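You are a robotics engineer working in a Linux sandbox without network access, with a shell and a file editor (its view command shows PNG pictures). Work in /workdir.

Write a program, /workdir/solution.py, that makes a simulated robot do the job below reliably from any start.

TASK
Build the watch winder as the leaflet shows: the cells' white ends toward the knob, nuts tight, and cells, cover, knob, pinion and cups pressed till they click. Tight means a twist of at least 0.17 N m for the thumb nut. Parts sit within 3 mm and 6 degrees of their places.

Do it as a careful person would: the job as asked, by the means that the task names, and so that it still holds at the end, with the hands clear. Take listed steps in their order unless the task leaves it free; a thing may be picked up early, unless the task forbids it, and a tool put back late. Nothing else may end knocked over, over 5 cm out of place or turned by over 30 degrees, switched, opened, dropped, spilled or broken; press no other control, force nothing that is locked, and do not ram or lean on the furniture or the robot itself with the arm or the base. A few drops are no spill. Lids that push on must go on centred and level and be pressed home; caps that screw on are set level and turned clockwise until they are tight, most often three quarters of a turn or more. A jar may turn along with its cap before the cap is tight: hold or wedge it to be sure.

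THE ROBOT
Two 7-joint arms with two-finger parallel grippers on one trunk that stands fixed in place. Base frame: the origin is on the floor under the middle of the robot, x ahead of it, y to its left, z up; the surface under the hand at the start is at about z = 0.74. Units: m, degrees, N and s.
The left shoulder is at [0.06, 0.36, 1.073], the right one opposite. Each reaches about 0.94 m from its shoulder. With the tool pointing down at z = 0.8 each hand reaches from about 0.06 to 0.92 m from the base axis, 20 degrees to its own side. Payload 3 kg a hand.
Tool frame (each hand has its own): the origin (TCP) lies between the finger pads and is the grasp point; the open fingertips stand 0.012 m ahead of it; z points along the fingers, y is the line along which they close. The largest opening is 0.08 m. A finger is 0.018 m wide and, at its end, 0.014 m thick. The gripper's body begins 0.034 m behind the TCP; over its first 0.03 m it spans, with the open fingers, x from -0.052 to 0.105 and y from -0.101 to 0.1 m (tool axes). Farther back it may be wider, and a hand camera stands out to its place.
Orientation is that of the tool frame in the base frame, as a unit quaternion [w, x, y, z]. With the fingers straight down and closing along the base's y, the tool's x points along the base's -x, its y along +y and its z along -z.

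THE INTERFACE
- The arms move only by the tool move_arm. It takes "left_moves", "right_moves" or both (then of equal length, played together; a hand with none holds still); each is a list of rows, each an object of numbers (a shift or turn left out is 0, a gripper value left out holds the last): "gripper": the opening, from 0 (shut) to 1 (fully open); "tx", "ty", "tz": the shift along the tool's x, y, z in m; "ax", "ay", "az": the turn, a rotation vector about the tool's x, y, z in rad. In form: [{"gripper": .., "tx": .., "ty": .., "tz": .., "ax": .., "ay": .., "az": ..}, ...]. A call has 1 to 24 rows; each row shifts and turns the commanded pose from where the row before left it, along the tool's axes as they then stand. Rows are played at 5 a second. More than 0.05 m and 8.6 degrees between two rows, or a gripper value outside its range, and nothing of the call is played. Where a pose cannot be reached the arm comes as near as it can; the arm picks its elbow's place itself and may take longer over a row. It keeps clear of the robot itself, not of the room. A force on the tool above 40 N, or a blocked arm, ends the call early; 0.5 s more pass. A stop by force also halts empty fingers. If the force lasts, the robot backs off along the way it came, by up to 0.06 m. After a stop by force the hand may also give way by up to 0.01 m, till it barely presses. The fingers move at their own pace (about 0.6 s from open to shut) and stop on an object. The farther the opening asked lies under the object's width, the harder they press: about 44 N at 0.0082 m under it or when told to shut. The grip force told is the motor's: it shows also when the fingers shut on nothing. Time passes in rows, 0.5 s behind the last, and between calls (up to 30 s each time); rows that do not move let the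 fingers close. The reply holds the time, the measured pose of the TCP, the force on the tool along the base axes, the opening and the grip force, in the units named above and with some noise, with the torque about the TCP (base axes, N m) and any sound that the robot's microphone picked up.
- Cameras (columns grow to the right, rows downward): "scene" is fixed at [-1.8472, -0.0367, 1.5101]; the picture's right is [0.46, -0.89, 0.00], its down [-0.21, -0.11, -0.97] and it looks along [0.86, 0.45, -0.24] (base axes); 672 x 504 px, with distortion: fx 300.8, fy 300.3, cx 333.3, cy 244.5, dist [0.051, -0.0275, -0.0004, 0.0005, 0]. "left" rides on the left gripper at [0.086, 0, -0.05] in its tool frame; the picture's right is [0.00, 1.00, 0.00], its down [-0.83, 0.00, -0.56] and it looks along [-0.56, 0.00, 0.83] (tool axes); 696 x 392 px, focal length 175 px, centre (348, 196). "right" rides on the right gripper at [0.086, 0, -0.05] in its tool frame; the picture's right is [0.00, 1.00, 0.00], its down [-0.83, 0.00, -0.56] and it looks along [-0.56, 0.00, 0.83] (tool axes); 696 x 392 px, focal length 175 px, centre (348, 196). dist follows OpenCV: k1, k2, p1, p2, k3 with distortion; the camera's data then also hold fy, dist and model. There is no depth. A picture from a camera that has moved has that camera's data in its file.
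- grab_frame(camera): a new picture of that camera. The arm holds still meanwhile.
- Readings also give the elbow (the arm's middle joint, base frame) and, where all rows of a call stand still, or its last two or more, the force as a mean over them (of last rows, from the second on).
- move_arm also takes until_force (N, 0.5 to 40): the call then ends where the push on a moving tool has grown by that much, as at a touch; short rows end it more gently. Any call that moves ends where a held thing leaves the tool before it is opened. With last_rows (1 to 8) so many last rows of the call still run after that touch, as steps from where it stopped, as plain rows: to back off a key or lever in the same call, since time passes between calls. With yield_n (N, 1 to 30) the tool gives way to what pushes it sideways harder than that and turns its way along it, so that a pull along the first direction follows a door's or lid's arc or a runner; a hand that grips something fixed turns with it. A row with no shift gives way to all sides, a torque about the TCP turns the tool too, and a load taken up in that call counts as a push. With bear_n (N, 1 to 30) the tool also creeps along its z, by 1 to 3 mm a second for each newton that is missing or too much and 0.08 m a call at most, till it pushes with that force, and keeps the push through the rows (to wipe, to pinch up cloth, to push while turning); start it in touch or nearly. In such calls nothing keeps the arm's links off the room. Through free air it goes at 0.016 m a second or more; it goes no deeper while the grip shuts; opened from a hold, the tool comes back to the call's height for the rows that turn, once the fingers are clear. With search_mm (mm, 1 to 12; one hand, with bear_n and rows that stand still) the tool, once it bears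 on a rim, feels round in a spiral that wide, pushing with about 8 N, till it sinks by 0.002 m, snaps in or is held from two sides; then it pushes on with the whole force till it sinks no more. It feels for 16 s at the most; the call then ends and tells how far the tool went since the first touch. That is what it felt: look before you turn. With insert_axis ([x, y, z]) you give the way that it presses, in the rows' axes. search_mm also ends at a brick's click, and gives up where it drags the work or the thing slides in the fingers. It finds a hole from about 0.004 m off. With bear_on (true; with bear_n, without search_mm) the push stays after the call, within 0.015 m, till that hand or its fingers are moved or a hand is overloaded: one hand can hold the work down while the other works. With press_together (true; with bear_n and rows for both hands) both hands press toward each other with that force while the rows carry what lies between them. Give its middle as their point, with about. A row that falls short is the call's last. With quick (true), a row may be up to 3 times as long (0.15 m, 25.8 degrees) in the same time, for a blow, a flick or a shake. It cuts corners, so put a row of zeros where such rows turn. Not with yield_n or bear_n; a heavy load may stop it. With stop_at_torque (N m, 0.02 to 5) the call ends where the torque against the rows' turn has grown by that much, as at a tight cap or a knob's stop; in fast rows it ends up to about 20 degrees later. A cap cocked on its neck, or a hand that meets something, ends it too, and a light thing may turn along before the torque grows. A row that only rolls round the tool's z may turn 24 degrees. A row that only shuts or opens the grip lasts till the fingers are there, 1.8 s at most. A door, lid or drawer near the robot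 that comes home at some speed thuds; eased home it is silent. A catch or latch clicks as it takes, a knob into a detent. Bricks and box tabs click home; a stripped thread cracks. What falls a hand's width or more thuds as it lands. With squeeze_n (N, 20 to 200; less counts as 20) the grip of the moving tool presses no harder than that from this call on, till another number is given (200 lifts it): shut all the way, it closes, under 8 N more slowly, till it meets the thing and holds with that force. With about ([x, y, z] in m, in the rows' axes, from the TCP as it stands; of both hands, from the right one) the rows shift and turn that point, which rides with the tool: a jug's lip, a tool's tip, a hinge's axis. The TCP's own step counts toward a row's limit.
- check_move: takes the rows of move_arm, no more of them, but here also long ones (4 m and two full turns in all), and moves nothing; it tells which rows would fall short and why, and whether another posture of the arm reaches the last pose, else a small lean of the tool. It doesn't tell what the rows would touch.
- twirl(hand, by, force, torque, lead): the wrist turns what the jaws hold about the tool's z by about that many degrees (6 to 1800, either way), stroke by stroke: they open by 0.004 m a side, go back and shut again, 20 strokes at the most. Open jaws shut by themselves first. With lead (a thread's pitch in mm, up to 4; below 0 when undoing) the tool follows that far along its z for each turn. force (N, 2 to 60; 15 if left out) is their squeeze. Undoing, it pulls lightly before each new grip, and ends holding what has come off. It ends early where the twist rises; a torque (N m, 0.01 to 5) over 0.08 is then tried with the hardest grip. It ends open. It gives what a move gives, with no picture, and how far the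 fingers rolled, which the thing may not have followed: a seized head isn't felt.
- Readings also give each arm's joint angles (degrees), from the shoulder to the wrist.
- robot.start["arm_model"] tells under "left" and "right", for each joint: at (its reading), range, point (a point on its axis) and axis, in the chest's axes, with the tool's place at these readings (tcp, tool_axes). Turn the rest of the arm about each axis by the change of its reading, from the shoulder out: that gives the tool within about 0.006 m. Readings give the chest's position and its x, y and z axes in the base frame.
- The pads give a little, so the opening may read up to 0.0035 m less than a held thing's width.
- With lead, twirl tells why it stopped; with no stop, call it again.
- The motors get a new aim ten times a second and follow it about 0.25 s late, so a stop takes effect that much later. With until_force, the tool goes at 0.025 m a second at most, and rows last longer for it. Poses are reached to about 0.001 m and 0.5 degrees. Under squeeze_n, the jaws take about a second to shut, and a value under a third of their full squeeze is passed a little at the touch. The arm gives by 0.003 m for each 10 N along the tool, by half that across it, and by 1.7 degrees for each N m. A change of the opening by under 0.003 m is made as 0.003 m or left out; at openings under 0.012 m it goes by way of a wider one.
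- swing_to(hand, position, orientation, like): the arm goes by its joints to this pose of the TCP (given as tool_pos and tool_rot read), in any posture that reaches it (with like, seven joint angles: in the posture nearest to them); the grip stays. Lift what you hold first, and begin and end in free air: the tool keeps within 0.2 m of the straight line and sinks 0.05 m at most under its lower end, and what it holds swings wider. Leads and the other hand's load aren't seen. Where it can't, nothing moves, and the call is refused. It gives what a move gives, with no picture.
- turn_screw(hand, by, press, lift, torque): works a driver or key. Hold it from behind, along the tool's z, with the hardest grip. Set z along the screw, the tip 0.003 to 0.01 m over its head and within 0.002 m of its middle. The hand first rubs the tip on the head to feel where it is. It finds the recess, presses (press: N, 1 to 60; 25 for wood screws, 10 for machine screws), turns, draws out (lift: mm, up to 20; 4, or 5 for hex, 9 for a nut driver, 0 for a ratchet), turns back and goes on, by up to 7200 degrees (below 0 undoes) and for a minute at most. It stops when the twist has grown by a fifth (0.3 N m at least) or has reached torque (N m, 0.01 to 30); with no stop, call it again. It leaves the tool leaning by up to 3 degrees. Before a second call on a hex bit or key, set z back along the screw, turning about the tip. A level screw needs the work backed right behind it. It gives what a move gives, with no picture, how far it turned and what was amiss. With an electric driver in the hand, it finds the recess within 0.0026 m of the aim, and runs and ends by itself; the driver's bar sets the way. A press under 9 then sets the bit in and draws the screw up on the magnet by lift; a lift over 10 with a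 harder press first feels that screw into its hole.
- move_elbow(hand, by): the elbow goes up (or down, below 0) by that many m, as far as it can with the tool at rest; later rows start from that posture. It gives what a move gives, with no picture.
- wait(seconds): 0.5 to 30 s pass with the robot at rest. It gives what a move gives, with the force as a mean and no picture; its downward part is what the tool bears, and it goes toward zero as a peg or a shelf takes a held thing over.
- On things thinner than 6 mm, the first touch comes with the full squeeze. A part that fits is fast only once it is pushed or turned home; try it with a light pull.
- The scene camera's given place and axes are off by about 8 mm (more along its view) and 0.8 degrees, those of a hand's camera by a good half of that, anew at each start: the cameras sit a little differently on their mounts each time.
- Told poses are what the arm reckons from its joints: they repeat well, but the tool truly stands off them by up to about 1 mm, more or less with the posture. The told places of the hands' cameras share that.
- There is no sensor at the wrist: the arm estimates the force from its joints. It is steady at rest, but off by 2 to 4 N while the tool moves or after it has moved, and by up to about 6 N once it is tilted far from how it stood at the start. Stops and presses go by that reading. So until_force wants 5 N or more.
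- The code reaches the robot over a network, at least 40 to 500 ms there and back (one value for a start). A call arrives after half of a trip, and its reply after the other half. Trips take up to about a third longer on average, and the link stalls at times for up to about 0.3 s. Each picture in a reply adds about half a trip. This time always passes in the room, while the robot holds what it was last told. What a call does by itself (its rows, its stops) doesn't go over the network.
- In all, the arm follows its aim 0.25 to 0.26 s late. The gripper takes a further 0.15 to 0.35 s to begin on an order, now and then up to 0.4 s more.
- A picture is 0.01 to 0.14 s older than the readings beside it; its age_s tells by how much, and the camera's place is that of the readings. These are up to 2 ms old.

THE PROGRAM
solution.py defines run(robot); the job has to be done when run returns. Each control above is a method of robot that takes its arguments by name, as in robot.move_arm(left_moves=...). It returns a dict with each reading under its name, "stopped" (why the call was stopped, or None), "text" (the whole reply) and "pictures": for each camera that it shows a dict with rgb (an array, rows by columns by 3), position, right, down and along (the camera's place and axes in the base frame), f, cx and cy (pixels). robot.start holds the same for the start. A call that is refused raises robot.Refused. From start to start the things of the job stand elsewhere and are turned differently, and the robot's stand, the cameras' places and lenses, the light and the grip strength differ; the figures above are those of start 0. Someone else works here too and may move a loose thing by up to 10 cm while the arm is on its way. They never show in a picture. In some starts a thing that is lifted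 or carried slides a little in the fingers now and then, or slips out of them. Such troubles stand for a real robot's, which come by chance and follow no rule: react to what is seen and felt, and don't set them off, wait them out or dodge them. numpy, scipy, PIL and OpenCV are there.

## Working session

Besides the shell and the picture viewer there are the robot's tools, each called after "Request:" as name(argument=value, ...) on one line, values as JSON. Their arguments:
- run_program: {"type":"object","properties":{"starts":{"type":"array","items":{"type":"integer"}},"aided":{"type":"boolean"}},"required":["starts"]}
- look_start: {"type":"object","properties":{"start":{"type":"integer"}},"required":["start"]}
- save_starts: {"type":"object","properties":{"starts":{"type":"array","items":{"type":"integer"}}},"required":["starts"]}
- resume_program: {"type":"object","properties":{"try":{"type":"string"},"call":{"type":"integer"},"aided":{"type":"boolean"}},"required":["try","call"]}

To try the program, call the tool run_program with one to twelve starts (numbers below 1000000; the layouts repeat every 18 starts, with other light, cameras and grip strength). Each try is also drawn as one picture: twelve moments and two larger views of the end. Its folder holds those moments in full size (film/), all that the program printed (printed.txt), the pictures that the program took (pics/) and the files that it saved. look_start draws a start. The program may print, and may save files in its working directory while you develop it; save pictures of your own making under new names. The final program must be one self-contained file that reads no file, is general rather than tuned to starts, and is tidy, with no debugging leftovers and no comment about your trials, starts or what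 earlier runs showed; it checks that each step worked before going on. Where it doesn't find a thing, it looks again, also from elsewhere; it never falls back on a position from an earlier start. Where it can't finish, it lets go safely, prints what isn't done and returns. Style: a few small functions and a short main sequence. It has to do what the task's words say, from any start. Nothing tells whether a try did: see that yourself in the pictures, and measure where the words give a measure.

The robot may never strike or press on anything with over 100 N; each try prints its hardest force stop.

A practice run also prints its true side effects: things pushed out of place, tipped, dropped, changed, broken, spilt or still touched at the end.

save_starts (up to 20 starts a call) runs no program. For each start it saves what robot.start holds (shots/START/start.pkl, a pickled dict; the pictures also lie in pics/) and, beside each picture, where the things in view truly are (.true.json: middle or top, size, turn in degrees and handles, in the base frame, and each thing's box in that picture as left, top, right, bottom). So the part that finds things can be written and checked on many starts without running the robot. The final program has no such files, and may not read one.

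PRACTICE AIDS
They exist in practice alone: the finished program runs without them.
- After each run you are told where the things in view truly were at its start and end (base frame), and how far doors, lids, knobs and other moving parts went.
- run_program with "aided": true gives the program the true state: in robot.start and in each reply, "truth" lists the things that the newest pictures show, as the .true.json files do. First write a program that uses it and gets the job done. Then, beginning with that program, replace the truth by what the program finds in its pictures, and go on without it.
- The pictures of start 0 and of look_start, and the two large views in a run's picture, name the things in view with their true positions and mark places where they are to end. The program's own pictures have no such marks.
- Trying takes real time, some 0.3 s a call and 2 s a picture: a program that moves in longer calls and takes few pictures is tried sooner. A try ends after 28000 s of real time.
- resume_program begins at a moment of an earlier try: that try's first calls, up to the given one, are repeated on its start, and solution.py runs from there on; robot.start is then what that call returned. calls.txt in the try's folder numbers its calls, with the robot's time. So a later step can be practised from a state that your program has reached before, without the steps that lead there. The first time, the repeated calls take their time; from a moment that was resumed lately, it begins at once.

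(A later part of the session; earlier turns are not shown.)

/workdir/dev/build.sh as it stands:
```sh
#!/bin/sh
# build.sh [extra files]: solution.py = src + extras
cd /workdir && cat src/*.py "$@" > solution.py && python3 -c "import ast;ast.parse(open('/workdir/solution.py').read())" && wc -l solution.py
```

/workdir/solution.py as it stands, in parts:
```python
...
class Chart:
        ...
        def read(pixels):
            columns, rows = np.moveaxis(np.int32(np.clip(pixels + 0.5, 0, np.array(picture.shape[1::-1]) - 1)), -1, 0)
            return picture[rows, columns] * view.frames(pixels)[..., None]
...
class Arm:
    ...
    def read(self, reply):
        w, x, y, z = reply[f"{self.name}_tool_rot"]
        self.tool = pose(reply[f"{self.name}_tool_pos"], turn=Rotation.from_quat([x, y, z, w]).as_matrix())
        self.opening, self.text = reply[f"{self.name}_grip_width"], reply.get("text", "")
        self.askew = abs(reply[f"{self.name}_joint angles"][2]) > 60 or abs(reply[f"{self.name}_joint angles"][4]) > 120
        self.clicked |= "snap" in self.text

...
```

View /workdir/runs/043_start187/film.png

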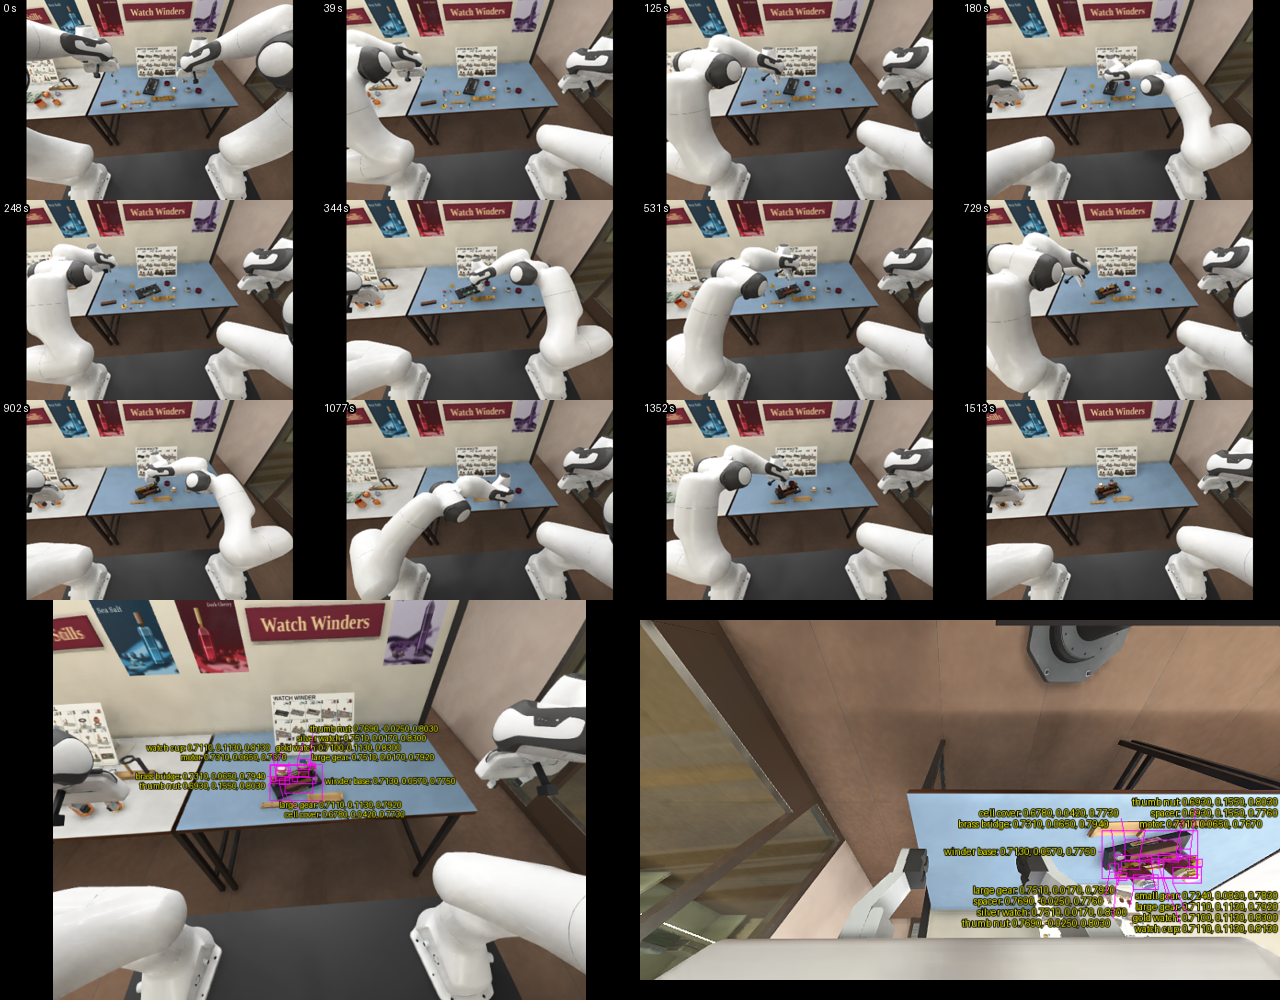

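```bash
cd /workdir; dev/build.sh; python3 - <<'E'
import ast,re,collections
src=open('solution.py').read(); t=ast.parse(src)
names=collections.Counter(n.id for n in ast.walk(t) if isinstance(n,ast.Name) and isinstance(n.ctx,ast.Load))
attrs=collections.Counter(n.attr for n in ast.walk(t) if isinstance(n,ast.Attribute) and isinstance(n.ctx,ast.Load))
for n in t.body:
    if isinstance(n,(ast.Import,ast.ImportFrom)):
        for a in n.names:
            if not names[a.asname or a.name]: print('unused import',a.name)
    if isinstance(n,(ast.FunctionDef,ast.ClassDef)) and not names[n.name]: print('unused',n.name)
    if isinstance(n,ast.ClassDef):
        for m in n.body:
            if isinstance(m,ast.FunctionDef) and not attrs[m.name] and not m.name.startswith('__'): print('unused method',n.name,m.name)
    if isinstance(n,ast.Assign):
        for x in ast.walk(n):
            if isinstance(x,ast.Name) and isinstance(x.ctx,ast.Store) and not names[x.id]: print('unused const',x.id)
for n in ast.walk(t):
    if isinstance(n,ast.Attribute) and isinstance(n.ctx,ast.Store) and not attrs[n.attr]: print('unused attr',n.attr)
    if isinstance(n,ast.FunctionDef):
        st={x.id for x in ast.walk(n) if isinstance(x,ast.Name) and isinstance(x.ctx,ast.Store)}|{a.arg for a in n.args.args}
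        ld={x.id for x in ast.walk(n) if isinstance(x,ast.Name) and isinstance(x.ctx,ast.Load)}
        u=st-ld-{'_','self'}
        if u: print('unused local',n.name,u)
E
grep -nE "open\(|truth|pickle|imwrite|sleep|start [0-9]|trial run|earlier run" solution.py; grep -n "#" solution.py; md5sum solution.py; ls pics | head -50
```

```text
1780 solution.py
unused run
25:# ---------------------------------------------------------------- poses and solids
150:# ---------------------------------------------------------------- the things of the job
187:    halo: float = -0.15 * MM  # how far beyond its faces it counts as hiding others
272:# Colours beside the table's, as logarithms: red over green, green over blue, lightness.
349:    click: float = 0  # where a fingertip presses it till it clicks
367:# ---------------------------------------------------------------- measuring by edges
500:# ---------------------------------------------------------------- finding by colour
662:# ---------------------------------------------------------------- finding a part in any pose
753:# ---------------------------------------------------------------- the arms
907:# ---------------------------------------------------------------- the bench and the ways over it
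910:BEYOND_DOUBT = 70  # evidence that chance does not give in three close views
1020:# ---------------------------------------------------------------- looking round
1199:# ---------------------------------------------------------------- choosing grasps and places
1201:LEANS = (-35, 52)  # as far as the hand can lean either way with the fingertips at the table
1213:    sag: float = 9 * MM  # how far the thing may have slid down in the fingers
1451:# ---------------------------------------------------------------- taking and setting down
1605:# ---------------------------------------------------------------- fitting
1741:# ---------------------------------------------------------------- the job
43982a81ea1dc11b21fd45df1e2e6cde  solution.py
a.png
b.png
far.png
l00.png
l01.png
l02.png
l10.png
l11.png
l12.png
l20.png
l21.png
l22.png
m0.png
m1.png
m2.png
```

```bash
cd /workdir; python3 - <<'E'
import cv2,numpy as np
for n in ['l00','l01','l02','l10','l11','l12','l20','l21','l22','m0','m1','m2','far']:
    print(n,cv2.imread(f'pics/{n}.png').shape)
E
```

```text
l00 (945, 1350, 3)
l01 (945, 1350, 3)
l02 (945, 1350, 3)
l10 (945, 1350, 3)
l11 (945, 1350, 3)
l12 (945, 1350, 3)
l20 (945, 1350, 3)
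l21 (945, 1350, 3)
l22 (945, 1350, 3)
m0 (1920, 1392, 3)
m1 (1920, 1392, 3)
m2 (1920, 1392, 3)
far (784, 1392, 3)
```

View /workdir/pics/l22.png

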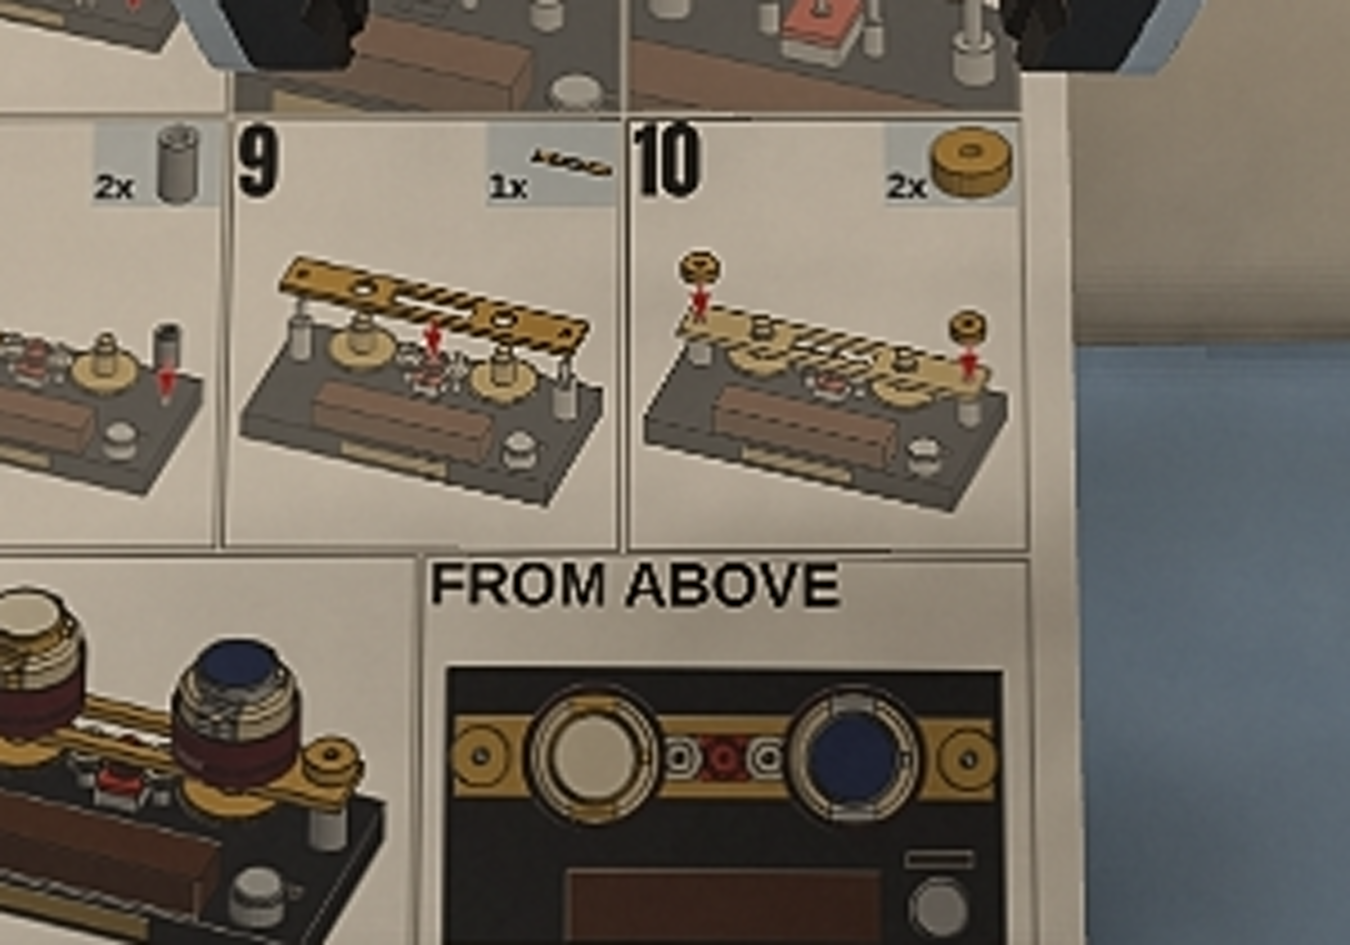

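View /workdir/pics/l00.png

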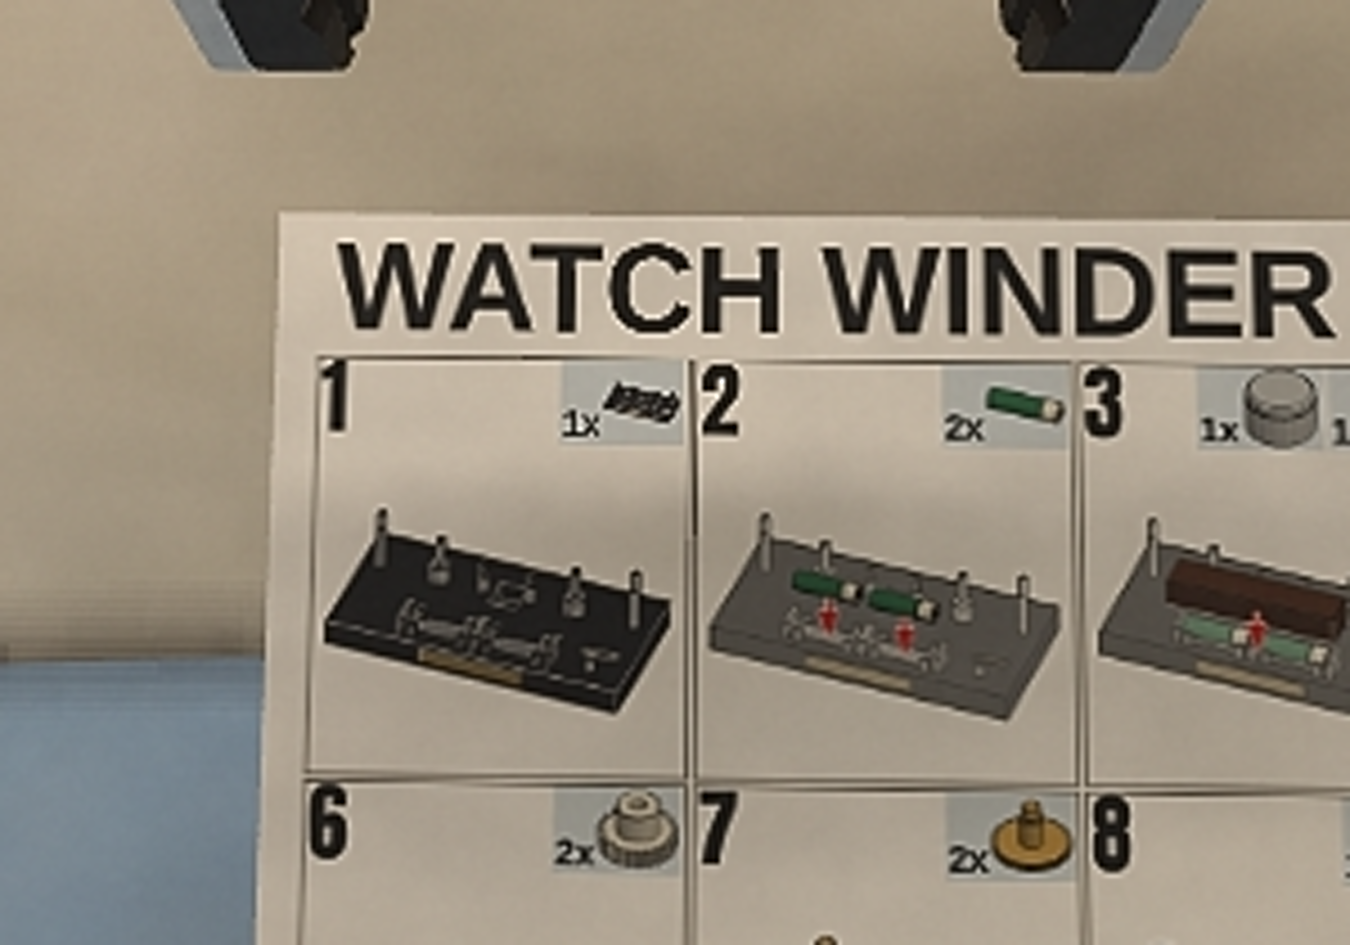

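View /workdir/pics/l01.png

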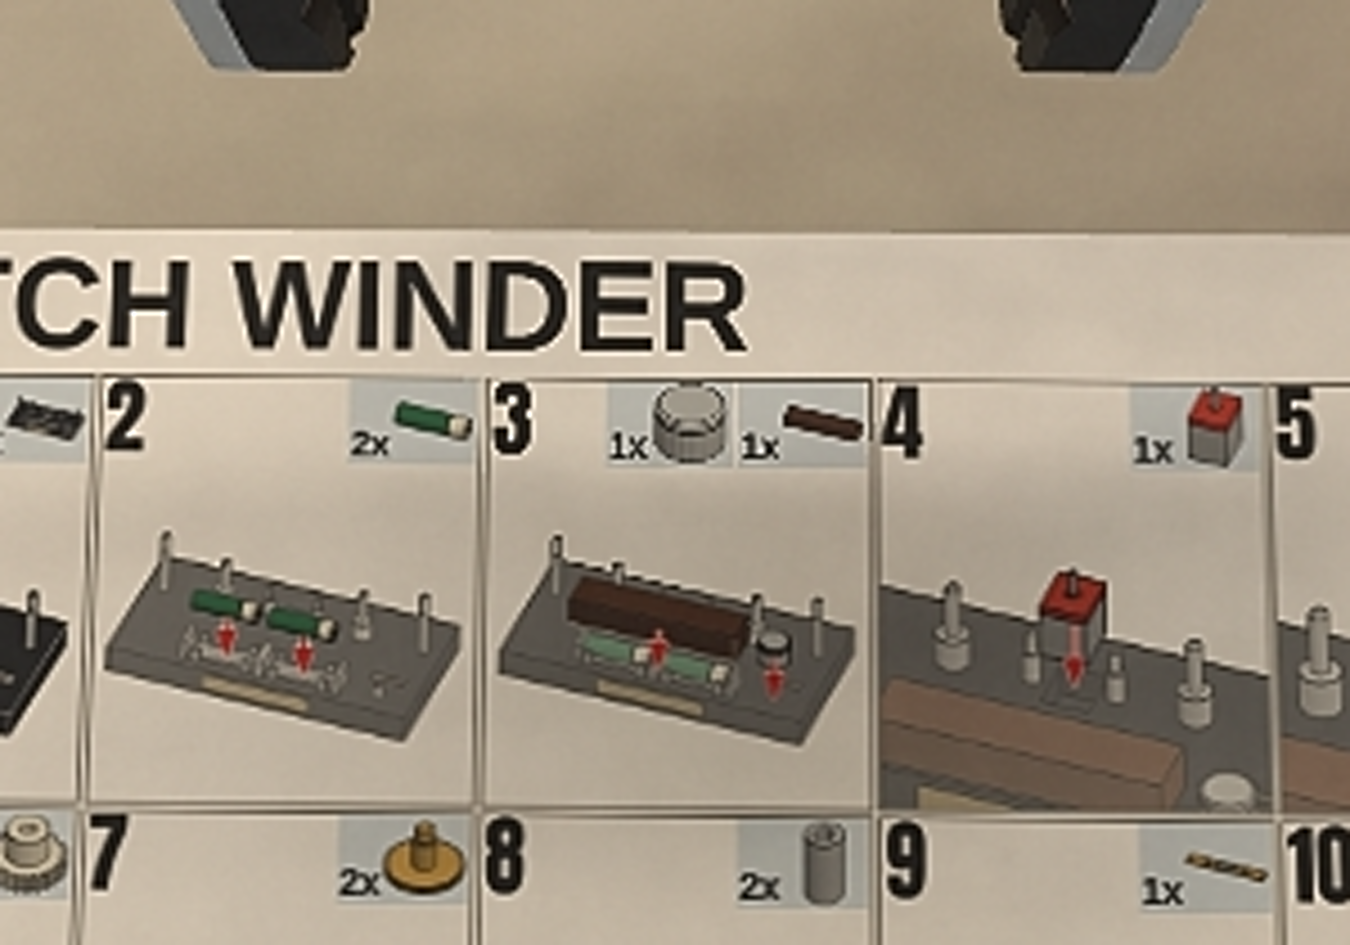

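Request:
run_program(starts=[1000,1001,1002,1003,1004,1005,1006,1007,1008,1009,1010,1011], aided=false)

```text
start 1000: the program ran to its end; ended at 1699 s after 764 calls; force stops 1, the hardest at 64 N; side effects: none; picture: runs/044_start1000/film.png
truly, at the start (base frame, m): winder base middle [0.525, -0.13, 0.775], turned -90.0 degrees; motor middle [0.44, 0.158, 0.759], turned -88.0 degrees; small gear middle [0.679, 0.021, 0.747], turned 136.0 degrees; small gear middle [0.436, 0.236, 0.747], turned 153.0 degrees; large gear middle [0.563, 0.089, 0.756], turned 127.0 degrees; spacer middle [0.687, -0.107, 0.754], turned 174.0 degrees; brass bridge middle [0.357, -0.199, 0.757], turned -102.0 degrees; gold watch middle [0.544, -0.446, 0.758], turned 170.0 degrees; silver watch middle [0.548, -0.311, 0.758], turned -26.0 degrees; cell middle [0.519, 0.236, 0.747], turned -172.0 degrees; cell middle [0.486, 0.074, 0.747], turned 102.0 degrees; cell cover middle [0.632, 0.282, 0.75], turned 18.0 degrees; red pinion middle [0.413, 0.003, 0.747], turned -63.0 degrees; thumb nut middle [0.433, -0.099, 0.747], turned 167.0 degrees; watch cup middle [0.664, -0.381, 0.754], turned 113.0 degrees; thumb nut middle [0.461, -0.345, 0.747], turned -149.0 degrees
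truly, at the end (base frame, m): winder base middle [0.525, -0.13, 0.775], turned -90.0 degrees; motor middle [0.44, 0.158, 0.759], turned -88.0 degrees; small gear middle [0.679, 0.021, 0.747], turned 136.0 degrees; large gear middle [0.359, 0.24, 0.756], turned -139.0 degrees; small gear middle [0.436, 0.236, 0.747], turned 153.0 degrees; large gear middle [0.563, 0.089, 0.756], turned 127.0 degrees; spacer middle [0.687, -0.107, 0.754], turned 174.0 degrees; brass bridge middle [0.357, -0.199, 0.757], turned -102.0 degrees; gold watch middle [0.544, -0.446, 0.758], turned 170.0 degrees; silver watch middle [0.548, -0.311, 0.758], turned -26.0 degrees; cell middle [0.487, -0.159, 0.772], turned -90.0 degrees; cell middle [0.531, -0.095, 0.769], turned 89.0 degrees; cell cover middle [0.632, 0.282, 0.75], turned 18.0 degrees; red pinion middle [0.413, 0.003, 0.747], turned -63.0 degrees; thumb nut middle [0.433, -0.099, 0.747], turned 167.0 degrees; watch cup middle [0.664, -0.381, 0.754], turned 113.0 degrees
Attempt 1: the cell does not click.
Attempt 2: the cell does not click.
Attempt 3: the cell does not click.
Attempt 4: the cell does not click.
Attempt 5: the cell does not click.
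Attempt 6: the cell does not click.
Attempt 7: the cell does not click.
Attempt 8: the cell does not click.
Attempt 9: the cell does not click.
Attempt 10: the cell does not click.
Stopped: the attempts are used up. Not fitted: cell, knob, cover, motor, pinion, small gear, small gear, large gear, large gear, spacer, spacer, bridge, thumb nut, thumb nut, cup, cup, gold watch, silver watch.

start 1001: the program ran to its end; ended at 1294 s after 839 calls; force stops 0; side effects: none; picture: runs/044_start1001/film.png
truly, at the start (base frame, m): winder base middle [0.632, -0.061, 0.775], turned -83.0 degrees; motor middle [0.694, 0.097, 0.759], turned -108.0 degrees; small gear middle [0.505, 0.017, 0.747], turned -132.0 degrees; large gear middle [0.372, 0.189, 0.756], turned 99.0 degrees; spacer middle [0.511, 0.337, 0.754], turned -23.0 degrees; small gear middle [0.533, 0.179, 0.747], turned 24.0 degrees; large gear middle [0.469, 0.281, 0.756], turned 98.0 degrees; spacer middle [0.399, 0.262, 0.754], turned 174.0 degrees; brass bridge middle [0.417, -0.102, 0.757], turned -68.0 degrees; gold watch middle [0.523, -0.372, 0.758], turned -49.0 degrees; silver watch middle [0.632, -0.337, 0.758], turned -143.0 degrees; cell middle [0.685, 0.159, 0.747], turned -4.0 degrees; cell middle [0.531, -0.121, 0.747], turned 73.0 degrees; cell cover middle [0.635, 0.34, 0.75], turned 65.0 degrees; red pinion middle [0.583, 0.166, 0.747], turned 126.0 degrees; thumb nut middle [0.377, -0.544, 0.747], turned -171.0 degrees
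truly, at the end (base frame, m): winder base middle [0.631, -0.06, 0.775], turned -82.0 degrees; motor middle [0.651, -0.058, 0.767], turned -82.0 degrees; small gear middle [0.653, -0.075, 0.783], turned -125.0 degrees; large gear middle [0.643, -0.006, 0.792], turned 98.0 degrees; spacer middle [0.638, 0.04, 0.776], turned -68.0 degrees; small gear middle [0.648, -0.04, 0.783], turned 1.0 degrees; large gear middle [0.658, -0.109, 0.792], turned 75.0 degrees; spacer middle [0.664, -0.154, 0.776], turned 167.0 degrees; brass bridge middle [0.651, -0.058, 0.794], turned -82.0 degrees; gold watch middle [0.643, -0.006, 0.83], turned -82.0 degrees; silver watch middle [0.657, -0.109, 0.83], turned -82.0 degrees; cell cover middle [0.593, -0.065, 0.773], turned 98.0 degrees; red pinion middle [0.651, -0.058, 0.782], turned 106.0 degrees; thumb nut middle [0.664, -0.154, 0.803], turned -111.0 degrees; watch cup middle [0.643, -0.006, 0.813], turned -35.0 degrees; thumb nut middle [0.637, 0.04, 0.803], turned 137.0 degrees
The watch winder is built.

start 1002: the program ran to its end; ended at 1635 s after 1106 calls; force stops 0; side effects: none; picture: runs/044_start1002/film.png
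truly, at the start (base frame, m): winder base middle [0.664, -0.072, 0.775], turned 95.0 degrees; motor middle [0.827, -0.029, 0.759], turned 68.0 degrees; small gear middle [0.552, 0.035, 0.747], turned -84.0 degrees; large gear middle [0.852, 0.224, 0.756], turned -151.0 degrees; spacer middle [0.6, 0.352, 0.754], turned 82.0 degrees; small gear middle [0.72, 0.261, 0.747], turned -26.0 degrees; large gear middle [0.796, 0.406, 0.756], turned -58.0 degrees; spacer middle [0.64, 0.44, 0.754], turned -98.0 degrees; brass bridge middle [0.495, -0.095, 0.757], turned -89.0 degrees; gold watch middle [0.489, -0.255, 0.758], turned -92.0 degrees; silver watch middle [0.692, -0.318, 0.758], turned -135.0 degrees; cell middle [0.642, 0.157, 0.747], turned 91.0 degrees; cell middle [0.705, 0.207, 0.747], turned 175.0 degrees; cell cover middle [0.579, 0.287, 0.75], turned -25.0 degrees; red pinion middle [0.49, 0.093, 0.747], turned 21.0 degrees; thumb nut middle [0.792, -0.416, 0.747], turned 140.0 degrees
truly, at the end (base frame, m): winder base middle [0.663, -0.072, 0.775], turned 95.0 degrees; motor middle [0.643, -0.074, 0.767], turned 95.0 degrees; large gear middle [0.648, -0.125, 0.792], turned -136.0 degrees; spacer middle [0.635, 0.024, 0.776], turned 174.0 degrees; large gear middle [0.639, -0.022, 0.792], turned -99.0 degrees; spacer middle [0.652, -0.171, 0.776], turned -127.0 degrees; brass bridge middle [0.644, -0.074, 0.794], turned -85.0 degrees; gold watch middle [0.648, -0.125, 0.83], turned 96.0 degrees; silver watch middle [0.638, -0.022, 0.83], turned 95.0 degrees; cell cover middle [0.701, -0.069, 0.773], turned -85.0 degrees; thumb nut middle [0.652, -0.171, 0.803], turned 176.0 degrees; watch cup middle [0.639, -0.022, 0.813], turned 33.0 degrees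; thumb nut middle [0.635, 0.024, 0.803], turned 176.0 degrees; watch cup middle [0.648, -0.125, 0.813], turned -128.0 degrees; speed knob middle [0.694, 0.017, 0.77], turned 2.0 degrees
Attempt 1: the cell slipped out of the fingers.
Attempt 1: the large gear slipped out of the fingers.
Attempt 1: the spacer slipped out of the fingers.
The watch winder is built.

start 1003: the program ran to its end; ended at 2238 s after 1205 calls; force stops 0; side effects: none; picture: runs/044_start1003/film.png
truly, at the start (base frame, m): winder base middle [0.761, 0.02, 0.775], turned -33.0 degrees; motor middle [0.822, -0.131, 0.759], turned 77.0 degrees; small gear middle [0.737, 0.351, 0.747], turned -116.0 degrees; large gear middle [0.765, 0.25, 0.756], turned -41.0 degrees; spacer middle [0.807, 0.173, 0.754], turned 85.0 degrees; small gear middle [0.67, 0.432, 0.747], turned 112.0 degrees; large gear middle [0.885, 0.385, 0.756], turned -111.0 degrees; spacer middle [0.856, 0.224, 0.754], turned 45.0 degrees; brass bridge middle [0.585, -0.019, 0.757], turned -88.0 degrees; gold watch middle [0.786, -0.282, 0.758], turned 130.0 degrees; silver watch middle [0.892, -0.198, 0.758], turned 99.0 degrees; cell middle [0.549, 0.329, 0.747], turned -70.0 degrees; cell middle [0.677, 0.233, 0.747], turned -121.0 degrees; cell cover middle [0.789, 0.496, 0.75], turned 27.0 degrees; red pinion middle [0.529, 0.211, 0.747], turned 158.0 degrees; thumb nut middle [0.615, -0.157, 0.747], turned -73.0 degrees
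truly, at the end (base frame, m): winder base middle [0.721, 0.018, 0.775], turned -69.0 degrees; motor middle [0.74, 0.025, 0.767], turned 111.0 degrees; large gear middle [0.758, -0.023, 0.792], turned -21.0 degrees; spacer middle [0.775, -0.067, 0.776], turned 106.0 degrees; small gear middle [0.746, 0.009, 0.783], turned 89.0 degrees; large gear middle [0.722, 0.074, 0.792], turned -106.0 degrees; spacer middle [0.705, 0.117, 0.776], turned 66.0 degrees; brass bridge middle [0.74, 0.025, 0.794], turned -69.0 degrees; gold watch middle [0.722, 0.073, 0.83], turned -70.0 degrees; silver watch middle [0.758, -0.023, 0.83], turned -70.0 degrees; cell cover middle [0.686, 0.005, 0.773], turned -69.0 degrees; thumb nut middle [0.775, -0.066, 0.803], turned -43.0 degrees; watch cup middle [0.722, 0.074, 0.813], turned -17.0 degrees; thumb nut middle [0.705, 0.117, 0.803], turned -14.0 degrees; watch cup middle [0.758, -0.023, 0.813], turned 117.0 degrees; speed knob middle [0.716, -0.076, 0.77], turned 57.0 degrees
Attempt 1: the large gear slipped out of the fingers.
Attempt 1: the cup slipped out of the fingers.
The watch winder is built.

start 1004: the program ran to its end; ended at 1551 s after 967 calls; force stops 0; side effects: none; picture: runs/044_start1004/film.png
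truly, at the start (base frame, m): winder base middle [0.71, 0.005, 0.775], turned -88.0 degrees; motor middle [0.607, 0.374, 0.759], turned 110.0 degrees; small gear middle [0.666, 0.502, 0.747], turned 20.0 degrees; large gear middle [0.83, 0.179, 0.756], turned 76.0 degrees; spacer middle [0.748, 0.285, 0.754], turned 83.0 degrees; small gear middle [0.814, 0.124, 0.747], turned -162.0 degrees; large gear middle [0.881, 0.053, 0.756], turned 146.0 degrees; spacer middle [0.578, 0.479, 0.754], turned 63.0 degrees; brass bridge middle [0.577, 0.045, 0.757], turned -101.0 degrees; gold watch middle [0.883, -0.165, 0.758], turned 174.0 degrees; silver watch middle [0.783, -0.214, 0.758], turned -50.0 degrees; cell middle [0.894, 0.307, 0.747], turned -121.0 degrees; cell middle [0.543, 0.354, 0.747], turned 17.0 degrees; cell cover middle [0.706, 0.375, 0.75], turned 158.0 degrees; red pinion middle [0.82, 0.31, 0.747], turned 71.0 degrees; thumb nut middle [0.734, -0.319, 0.747], turned 5.0 degrees
truly, at the end (base frame, m): winder base middle [0.709, 0.006, 0.775], turned -88.0 degrees; motor middle [0.729, 0.006, 0.767], turned 92.0 degrees; small gear middle [0.73, -0.011, 0.783], turned -37.0 degrees; large gear middle [0.727, 0.059, 0.792], turned 93.0 degrees; spacer middle [0.733, -0.091, 0.776], turned 83.0 degrees; small gear middle [0.729, 0.025, 0.783], turned -158.0 degrees; large gear middle [0.731, -0.046, 0.792], turned -3.0 degrees; spacer middle [0.725, 0.105, 0.776], turned 6.0 degrees; brass bridge middle [0.73, 0.006, 0.794], turned -88.0 degrees; gold watch middle [0.728, 0.059, 0.83], turned -87.0 degrees; silver watch middle [0.731, -0.046, 0.83], turned -88.0 degrees; cell cover middle [0.671, 0.004, 0.773], turned 92.0 degrees; red pinion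 middle [0.729, 0.006, 0.782], turned 27.0 degrees; thumb nut middle [0.725, 0.104, 0.803], turned 28.0 degrees; watch cup middle [0.727, 0.059, 0.813], turned 2.0 degrees; thumb nut middle [0.733, -0.091, 0.803], turned -89.0 degrees
The watch winder is built.

start 1005: the program ran to its end; ended at 1262 s after 819 calls; force stops 0; side effects: none; picture: runs/044_start1005/film.png
truly, at the start (base frame, m): winder base middle [0.617, 0.059, 0.775], turned -5.0 degrees; motor middle [0.611, 0.173, 0.759], turned 124.0 degrees; small gear middle [0.487, 0.289, 0.747], turned 20.0 degrees; large gear middle [0.737, 0.334, 0.756], turned 150.0 degrees; spacer middle [0.727, 0.166, 0.754], turned -23.0 degrees; small gear middle [0.661, 0.244, 0.747], turned 99.0 degrees; large gear middle [0.661, 0.471, 0.756], turned 25.0 degrees; spacer middle [0.407, 0.288, 0.754], turned -171.0 degrees; brass bridge middle [0.397, 0.001, 0.757], turned -86.0 degrees; gold watch middle [0.629, -0.102, 0.758], turned -119.0 degrees; silver watch middle [0.692, -0.402, 0.758], turned 46.0 degrees; cell middle [0.686, 0.185, 0.747], turned 74.0 degrees; cell middle [0.552, 0.217, 0.747], turned -28.0 degrees; cell cover middle [0.512, 0.403, 0.75], turned 38.0 degrees; red pinion middle [0.49, 0.188, 0.747], turned 64.0 degrees; thumb nut middle [0.452, -0.26, 0.747], turned 93.0 degrees
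truly, at the end (base frame, m): winder base middle [0.616, 0.058, 0.775], turned -5.0 degrees; motor middle [0.617, 0.078, 0.767], turned 175.0 degrees; small gear middle [0.599, 0.08, 0.783], turned 71.0 degrees; large gear middle [0.566, 0.083, 0.792], turned -170.0 degrees; spacer middle [0.715, 0.07, 0.776], turned 102.0 degrees; small gear middle [0.635, 0.077, 0.783], turned 153.0 degrees; large gear middle [0.669, 0.074, 0.792], turned 49.0 degrees; spacer middle [0.52, 0.087, 0.776], turned -113.0 degrees; brass bridge middle [0.618, 0.078, 0.794], turned -5.0 degrees; gold watch middle [0.566, 0.083, 0.83], turned -4.0 degrees; silver watch middle [0.669, 0.073, 0.83], turned -5.0 degrees; cell cover middle [0.612, 0.02, 0.773], turned -5.0 degrees; red pinion middle [0.617, 0.078, 0.782], turned 119.0 degrees; thumb nut middle [0.715, 0.07, 0.803], turned 168.0 degrees; watch cup middle [0.669, 0.074, 0.813], turned 53.0 degrees; thumb nut middle [0.52, 0.087, 0.803], turned -146.0 degrees
The watch winder is built.

start 1006: the program ran to its end; ended at 1441 s after 891 calls; force stops 0; side effects: none; picture: runs/044_start1006/film.png
truly, at the start (base frame, m): winder base middle [0.51, -0.115, 0.775], turned 92.0 degrees; motor middle [0.608, 0.137, 0.759], turned -22.0 degrees; large gear middle [0.631, 0.353, 0.756], turned -141.0 degrees; spacer middle [0.493, 0.48, 0.754], turned 82.0 degrees; large gear middle [0.625, 0.239, 0.756], turned 171.0 degrees; brass bridge middle [0.374, -0.053, 0.757], turned -74.0 degrees; gold watch middle [0.586, -0.299, 0.758], turned 24.0 degrees; silver watch middle [0.636, -0.096, 0.758], turned -66.0 degrees; cell middle [0.474, 0.386, 0.747], turned -32.0 degrees; cell middle [0.462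, 0.166, 0.747], turned 34.0 degrees; cell cover middle [0.506, 0.286, 0.75], turned -97.0 degrees; watch cup middle [0.44, -0.439, 0.754], turned 83.0 degrees; thumb nut middle [0.53, -0.418, 0.747], turned 136.0 degrees; speed knob middle [0.686, -0.361, 0.748], turned -25.0 degrees; leaflet middle [0.805, -0.032, 0.873], turned -93.0 degrees; bridge rest middle [0.374, -0.053, 0.747], turned -74.0 degrees
truly, at the end (base frame, m): winder base middle [0.509, -0.134, 0.775], turned 82.0 degrees; motor middle [0.489, -0.131, 0.767], turned -99.0 degrees; small gear middle [0.486, -0.149, 0.783], turned -100.0 degrees; large gear middle [0.496, -0.079, 0.792], turned 154.0 degrees; small gear middle [0.491, -0.113, 0.783], turned 18.0 degrees; large gear middle [0.481, -0.182, 0.792], turned 129.0 degrees; spacer middle [0.474, -0.228, 0.776], turned 57.0 degrees; brass bridge middle [0.489, -0.131, 0.794], turned -98.0 degrees; gold watch middle [0.481, -0.183, 0.83], turned 82.0 degrees; silver watch middle [0.496, -0.079, 0.83], turned 82.0 degrees; cell cover middle [0.546, -0.14, 0.773], turned -99.0 degrees; red pinion middle [0.489, -0.131, 0.782], turned 5.0 degrees; thumb nut middle [0.474, -0.228, 0.803], turned -9.0 degrees; watch cup middle [0.496, -0.079, 0.813], turned 135.0 degrees; thumb nut middle [0.503, -0.034, 0.803], turned 156.0 degrees; watch cup middle [0.481, -0.182, 0.813], turned 70.0 degrees
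The watch winder is built.

start 1007: the program ran to its end; ended at 1615 s after 970 calls; force stops 0; side effects: none; picture: runs/044_start1007/film.png
truly, at the start (base frame, m): winder base middle [0.787, -0.193, 0.775], turned -80.0 degrees; motor middle [0.924, 0.169, 0.759], turned -122.0 degrees; small gear middle [0.622, -0.095, 0.747], turned -120.0 degrees; large gear middle [0.835, 0.107, 0.756], turned 41.0 degrees; spacer middle [0.669, 0.201, 0.754], turned -39.0 degrees; small gear middle [0.701, 0.107, 0.747], turned 66.0 degrees; large gear middle [0.577, 0.261, 0.756], turned -73.0 degrees; spacer middle [0.619, 0.184, 0.754], turned 25.0 degrees; brass bridge middle [0.53, -0.113, 0.757], turned -90.0 degrees; gold watch middle [0.553, -0.524, 0.758], turned -42.0 degrees; silver watch middle [0.785, -0.545, 0.758], turned -177.0 degrees; cell middle [0.528, 0.206, 0.747], turned 7.0 degrees; cell middle [0.708, -0.003, 0.747], turned -11.0 degrees; cell cover middle [0.744, 0.303, 0.75], turned 46.0 degrees; red pinion middle [0.493, 0.281, 0.747], turned -10.0 degrees; thumb nut middle [0.583, -0.31, 0.747], turned 170.0 degrees
truly, at the end (base frame, m): winder base middle [0.786, -0.194, 0.775], turned -80.0 degrees; motor middle [0.806, -0.19, 0.767], turned -80.0 degrees; large gear middle [0.815, -0.242, 0.792], turned 99.0 degrees; spacer middle [0.789, -0.093, 0.776], turned -33.0 degrees; large gear middle [0.797, -0.139, 0.792], turned -64.0 degrees; brass bridge middle [0.805, -0.19, 0.794], turned -80.0 degrees; gold watch middle [0.797, -0.139, 0.83], turned -81.0 degrees; cell cover middle [0.749, -0.2, 0.773], turned 100.0 degrees; thumb nut middle [0.822, -0.287, 0.803], turned -152.0 degrees; watch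 cup middle [0.815, -0.242, 0.813], turned -7.0 degrees; thumb nut middle [0.789, -0.094, 0.803], turned -152.0 degrees; watch cup middle [0.797, -0.139, 0.813], turned 76.0 degrees
The watch winder is built.

start 1008: the program ran to its end; ended at 2079 s after 1198 calls; force stops 0; side effects: none; picture: runs/044_start1008/film.png
truly, at the start (base frame, m): winder base middle [0.734, -0.092, 0.775], turned -3.0 degrees; motor middle [0.567, 0.404, 0.759], turned -148.0 degrees; small gear middle [0.799, 0.18, 0.747], turned 75.0 degrees; large gear middle [0.615, 0.145, 0.756], turned 5.0 degrees; spacer middle [0.665, 0.271, 0.754], turned 48.0 degrees; small gear middle [0.485, 0.216, 0.747], turned 93.0 degrees; large gear middle [0.861, 0.376, 0.756], turned -44.0 degrees; spacer middle [0.596, 0.209, 0.754], turned -27.0 degrees; brass bridge middle [0.523, -0.037, 0.757], turned -89.0 degrees; gold watch middle [0.724, -0.333, 0.758], turned -140.0 degrees; silver watch middle [0.789, -0.22, 0.758], turned -177.0 degrees; cell middle [0.785, 0.374, 0.747], turned -129.0 degrees; cell middle [0.735, 0.134, 0.747], turned -7.0 degrees; cell cover middle [0.494, 0.376, 0.75], turned 111.0 degrees; red pinion middle [0.725, 0.202, 0.747], turned -119.0 degrees; thumb nut middle [0.831, -0.283, 0.747], turned -54.0 degrees
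truly, at the end (base frame, m): winder base middle [0.684, -0.112, 0.775], turned -3.0 degrees; motor middle [0.685, -0.091, 0.767], turned 177.0 degrees; large gear middle [0.737, -0.094, 0.792], turned -75.0 degrees; spacer middle [0.587, -0.087, 0.776], turned 102.0 degrees; large gear middle [0.634, -0.089, 0.792], turned 32.0 degrees; spacer middle [0.783, -0.097, 0.776], turned -120.0 degrees; brass bridge middle [0.685, -0.092, 0.794], turned 177.0 degrees; gold watch middle [0.634, -0.089, 0.83], turned -3.0 degrees; silver watch middle [0.737, -0.095, 0.83], turned -3.0 degrees; cell cover middle [0.682, -0.149, 0.773], turned -3.0 degrees; thumb nut middle [0.588, -0.086, 0.803], turned -123.0 degrees; watch cup middle [0.737, -0.094, 0.813], turned 117.0 degrees; thumb nut middle [0.783, -0.097, 0.803], turned -95.0 degrees; watch cup middle [0.634, -0.089, 0.813], turned 32.0 degrees; speed knob middle [0.768, -0.154, 0.77], turned -44.0 degrees
Attempt 1: the pinion slipped out of the fingers.
Attempt 1: the fingers did not close on the small gear.
Attempt 1: the silver watch slipped out of the fingers.
The watch winder is built.

start 1009: the program ran to its end; ended at 1921 s after 1119 calls; force stops 0; side effects: none; picture: runs/044_start1009/film.png
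truly, at the start (base frame, m): winder base middle [0.656, -0.024, 0.775], turned -98.0 degrees; motor middle [0.596, 0.284, 0.759], turned -85.0 degrees; small gear middle [0.616, 0.157, 0.747], turned 136.0 degrees; large gear middle [0.81, 0.112, 0.756], turned 15.0 degrees; spacer middle [0.477, 0.098, 0.754], turned 154.0 degrees; small gear middle [0.576, 0.416, 0.747], turned 31.0 degrees; large gear middle [0.512, 0.41, 0.756], turned 129.0 degrees; spacer middle [0.755, 0.121, 0.754], turned -95.0 degrees; brass bridge middle [0.535, -0.03, 0.757], turned -90.0 degrees; gold watch middle [0.807, -0.05, 0.758], turned 118.0 degrees; silver watch middle [0.792, -0.252, 0.758], turned -68.0 degrees; cell middle [0.679, 0.382, 0.747], turned 10.0 degrees; cell middle [0.54, 0.327, 0.747], turned -11.0 degrees; cell cover middle [0.706, 0.22, 0.75], turned -73.0 degrees; red pinion middle [0.649, 0.278, 0.747], turned 163.0 degrees; thumb nut middle [0.831, -0.122, 0.747], turned -52.0 degrees
truly, at the end (base frame, m): winder base middle [0.656, -0.025, 0.775], turned -98.0 degrees; motor middle [0.676, -0.027, 0.767], turned -98.0 degrees; large gear middle [0.683, 0.024, 0.792], turned 9.0 degrees; spacer middle [0.662, -0.124, 0.776], turned 152.0 degrees; large gear middle [0.668, -0.079, 0.792], turned 82.0 degrees; brass bridge middle [0.676, -0.027, 0.794], turned -98.0 degrees; gold watch middle [0.683, 0.023, 0.83], turned -98.0 degrees; silver watch middle [0.668, -0.079, 0.83], turned -98.0 degrees; cell cover middle [0.618, -0.02, 0.773], turned -98.0 degrees; thumb nut middle [0.662, -0.125, 0.803], turned 14.0 degrees; watch cup middle [0.683, 0.024, 0.813], turned -139.0 degrees; watch cup middle [0.668, -0.079, 0.813], turned -161.0 degrees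; speed knob middle [0.606, -0.105, 0.77], turned -60.0 degrees
Attempt 1: the small gear slipped out of the fingers.
Attempt 1: the thumb nut slipped out of the fingers.
The watch winder is built.

start 1010: the program ran to its end; ended at 1474 s after 821 calls; force stops 0; side effects: none; picture: runs/044_start1010/film.png
truly, at the start (base frame, m): winder base middle [0.612, -0.042, 0.775], turned -84.0 degrees; motor middle [0.438, 0.026, 0.759], turned -161.0 degrees; small gear middle [0.673, 0.229, 0.747], turned 69.0 degrees; large gear middle [0.758, 0.018, 0.756], turned -153.0 degrees; spacer middle [0.496, 0.406, 0.754], turned 119.0 degrees; small gear middle [0.664, 0.472, 0.747], turned 89.0 degrees; large gear middle [0.448, 0.282, 0.756], turned 53.0 degrees; spacer middle [0.629, 0.338, 0.754], turned -25.0 degrees; brass bridge middle [0.5, -0.075, 0.757], turned -88.0 degrees; gold watch middle [0.664, -0.227, 0.758], turned -22.0 degrees; silver watch middle [0.497, -0.269, 0.758], turned -152.0 degrees; cell middle [0.662, 0.291, 0.747], turned 34.0 degrees; cell middle [0.436, 0.067, 0.747], turned 0.0 degrees; cell cover middle [0.745, 0.234, 0.75], turned 84.0 degrees; red pinion middle [0.584, 0.139, 0.747], turned -163.0 degrees; thumb nut middle [0.593, -0.301, 0.747], turned 145.0 degrees
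truly, at the end (base frame, m): winder base middle [0.612, -0.043, 0.775], turned -85.0 degrees; motor middle [0.632, -0.04, 0.767], turned -85.0 degrees; small gear middle [0.63, -0.023, 0.783], turned 45.0 degrees; large gear middle [0.627, 0.011, 0.792], turned -156.0 degrees; spacer middle [0.623, 0.057, 0.776], turned 80.0 degrees; small gear middle [0.634, -0.059, 0.783], turned 30.0 degrees; large gear middle [0.637, -0.092, 0.792], turned 24.0 degrees; spacer middle [0.641, -0.138, 0.776], turned -66.0 degrees; brass bridge middle [0.631, -0.041, 0.794], turned -85.0 degrees; gold watch middle [0.626, 0.011, 0.83], turned -84.0 degrees; silver watch middle [0.637, -0.092, 0.83], turned -85.0 degrees; cell cover middle [0.574, -0.046, 0.773], turned 95.0 degrees; red pinion middle [0.632, -0.04, 0.782], turned -172.0 degrees; thumb nut middle [0.641, -0.138, 0.803], turned 180.0 degrees; watch cup middle [0.637, -0.092, 0.813], turned 175.0 degrees; thumb nut middle [0.623, 0.057, 0.803], turned 120.0 degrees
The watch winder is built.

start 1011: the program ran to its end; ended at 1300 s after 873 calls; force stops 0; side effects: none; picture: runs/044_start1011/film.png
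truly, at the start (base frame, m): winder base middle [0.578, -0.262, 0.775], turned -12.0 degrees; motor middle [0.318, -0.014, 0.759], turned 167.0 degrees; small gear middle [0.552, -0.088, 0.747], turned 140.0 degrees; large gear middle [0.516, 0.031, 0.756], turned -19.0 degrees; spacer middle [0.452, 0.047, 0.754], turned 54.0 degrees; small gear middle [0.465, 0.233, 0.747], turned 145.0 degrees; large gear middle [0.391, 0.174, 0.756], turned 19.0 degrees; spacer middle [0.582, 0.187, 0.754], turned -32.0 degrees; brass bridge middle [0.373, -0.18, 0.757], turned -86.0 degrees; gold watch middle [0.521, -0.576, 0.758], turned 38.0 degrees; silver watch middle [0.762, -0.459, 0.758], turned 16.0 degrees; cell middle [0.735, 0.112, 0.747], turned 111.0 degrees; cell middle [0.468, -0.143, 0.747], turned 171.0 degrees; cell cover middle [0.382, 0.331, 0.75], turned 138.0 degrees; red pinion middle [0.59, 0.12, 0.747], turned -83.0 degrees; thumb nut middle [0.523, -0.37, 0.747], turned 168.0 degrees
truly, at the end (base frame, m): winder base middle [0.577, -0.262, 0.775], turned -12.0 degrees; motor middle [0.581, -0.243, 0.767], turned -12.0 degrees; small gear middle [0.599, -0.247, 0.783], turned 55.0 degrees; large gear middle [0.632, -0.254, 0.792], turned -120.0 degrees; spacer middle [0.677, -0.263, 0.776], turned -49.0 degrees; small gear middle [0.564, -0.239, 0.783], turned 28.0 degrees; large gear middle [0.53, -0.232, 0.792], turned -98.0 degrees; spacer middle [0.485, -0.222, 0.776], turned -134.0 degrees; brass bridge middle [0.581, -0.243, 0.794], turned 168.0 degrees; gold watch middle [0.53, -0.231, 0.83], turned -12.0 degrees; silver watch middle [0.631, -0.254, 0.83], turned -12.0 degrees; cell cover middle [0.569, -0.3, 0.773], turned -12.0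 degrees; red pinion middle [0.581, -0.243, 0.782], turned 175.0 degrees; thumb nut middle [0.485, -0.222, 0.803], turned 94.0 degrees; watch cup middle [0.632, -0.254, 0.813], turned 153.0 degrees; thumb nut middle [0.677, -0.263, 0.803], turned 71.0 degrees
The watch winder is built.
```

```bash
cd /workdir; ls runs/044_start1000; ls runs/044_start1000/pics | head -120 | tr '\n' ' '; sed -n 70,135p runs/044_start1000/calls.txt | cut -c1-260
```

```text
calls.txt
film
film.png
pics
printed.txt
solution.py
000_left.json 000_left.png 000_right.json 000_right.png 000_scene.json 000_scene.png 004_left.json 004_left.png 006_left.json 006_left.png 009_left.json 009_left.png 011_left.json 011_left.png 015_right.json 015_right.png 018_right.json 018_right.png 020_right.json 020_right.png 023_right.json 023_right.png 025_right.json 025_right.png 028_right.json 028_right.png 032_left.json 032_left.png 034_left.json 034_left.png 037_left.json 037_left.png 040_left.json 040_left.png 042_left.json 042_left.png 045_left.json 045_left.png 047_left.json 047_left.png 050_left.json 050_left.png 054_right.json 054_right.png 057_right.json 057_right.png 059_right.json 059_right.png 062_right.json 062_right.png 064_right.json 064_right.png 068_left.json 068_left.png 072_left.json 072_left.png 083_left.json 083_left.png 086_left.json 086_left.png 089_left.json 089_left.png 104_left.json 104_left.png 107_left.json 107_left.png 117_left.json 117_left.png 121_left.json 121_left.png 129_right.json 129_right.png 133_right.json 133_right.png 137_right.json 137_right.png 140_right.json 140_right.png 150_right.json 150_right.png 153_right.json 153_right.png 156_right.json 156_right.png 188_left.json 188_left.png 190_left.json 190_left.png 192_left.json 192_left.png 194_left.json 194_left.png 197_right.json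 197_right.png 200_right.json 200_right.png 202_right.json 202_right.png 204_right.json 204_right.png 206_right.json 206_right.png 208_right.json 208_right.png 212_left.json 212_left.png 214_left.json 214_left.png 216_left.json 216_left.png 220_left.json 220_left.png 224_left.json 224_left.png 229_left.json 229_left.png 234_right.json 234_right.png 239_right.json 239_right.png 70 159.0 s grab_frame
71 160.4 s move_arm
72 161.4 s move_arm
73 162.5 s move_arm
74 163.5 s move_arm
75 164.6 s move_arm
76 167.1 s move_arm
77 168.2 s move_arm
78 171.0 s move_arm
79 172.5 s move_arm
80 174.2 s move_arm
81 175.8 s move_arm
82 178.7 s move_arm
83 179.0 s grab_frame
84 180.9 s move_arm
85 185.2 s move_arm
86 185.6 s grab_frame
87 189.4 s move_arm
88 191.2 s move_arm
89 192.2 s move_arm
90 193.3 s move_arm
91 194.4 s move_arm
92 195.4 s move_arm
93 197.3 s move_arm
94 198.8 s move_arm
95 199.2 s grab_frame
96 200.5 s move_arm
97 202.0 s move_arm
98 202.4 s grab_frame
99 208.1 s move_arm
100 209.6 s move_arm
101 211.2 s move_arm
102 212.7 s move_arm
103 216.3 s move_arm
104 221.4 s move_arm
105 221.8 s grab_frame
106 224.3 s move_arm
107 228.6 s move_arm
108 229.0 s grab_frame
109 231.2 s move_arm
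110 236.5 s move_arm
111 236.8 s grab_frame
112 238.7 s move_arm
113 243.0 s move_arm
114 243.4 s grab_frame
115 247.0 s move_arm
116 248.1 s move_arm
117 249.2 s move_arm
118 250.2 s move_arm
119 251.3 s move_arm
120 252.3 s move_arm
121 254.0 s move_arm
122 255.5 s move_arm
123 255.9 s grab_frame
124 257.1 s move_arm
125 260.8 s move_arm
126 261.2 s grab_frame
127 263.9 s move_arm
128 264.2 s grab_frame
129 265.7 s move_arm
130 266.7 s move_arm
131 267.8 s move_arm
132 268.9 s move_arm
133 269.9 s move_arm
134 271.5 s move_arm
135 274.6 s move_arm
```

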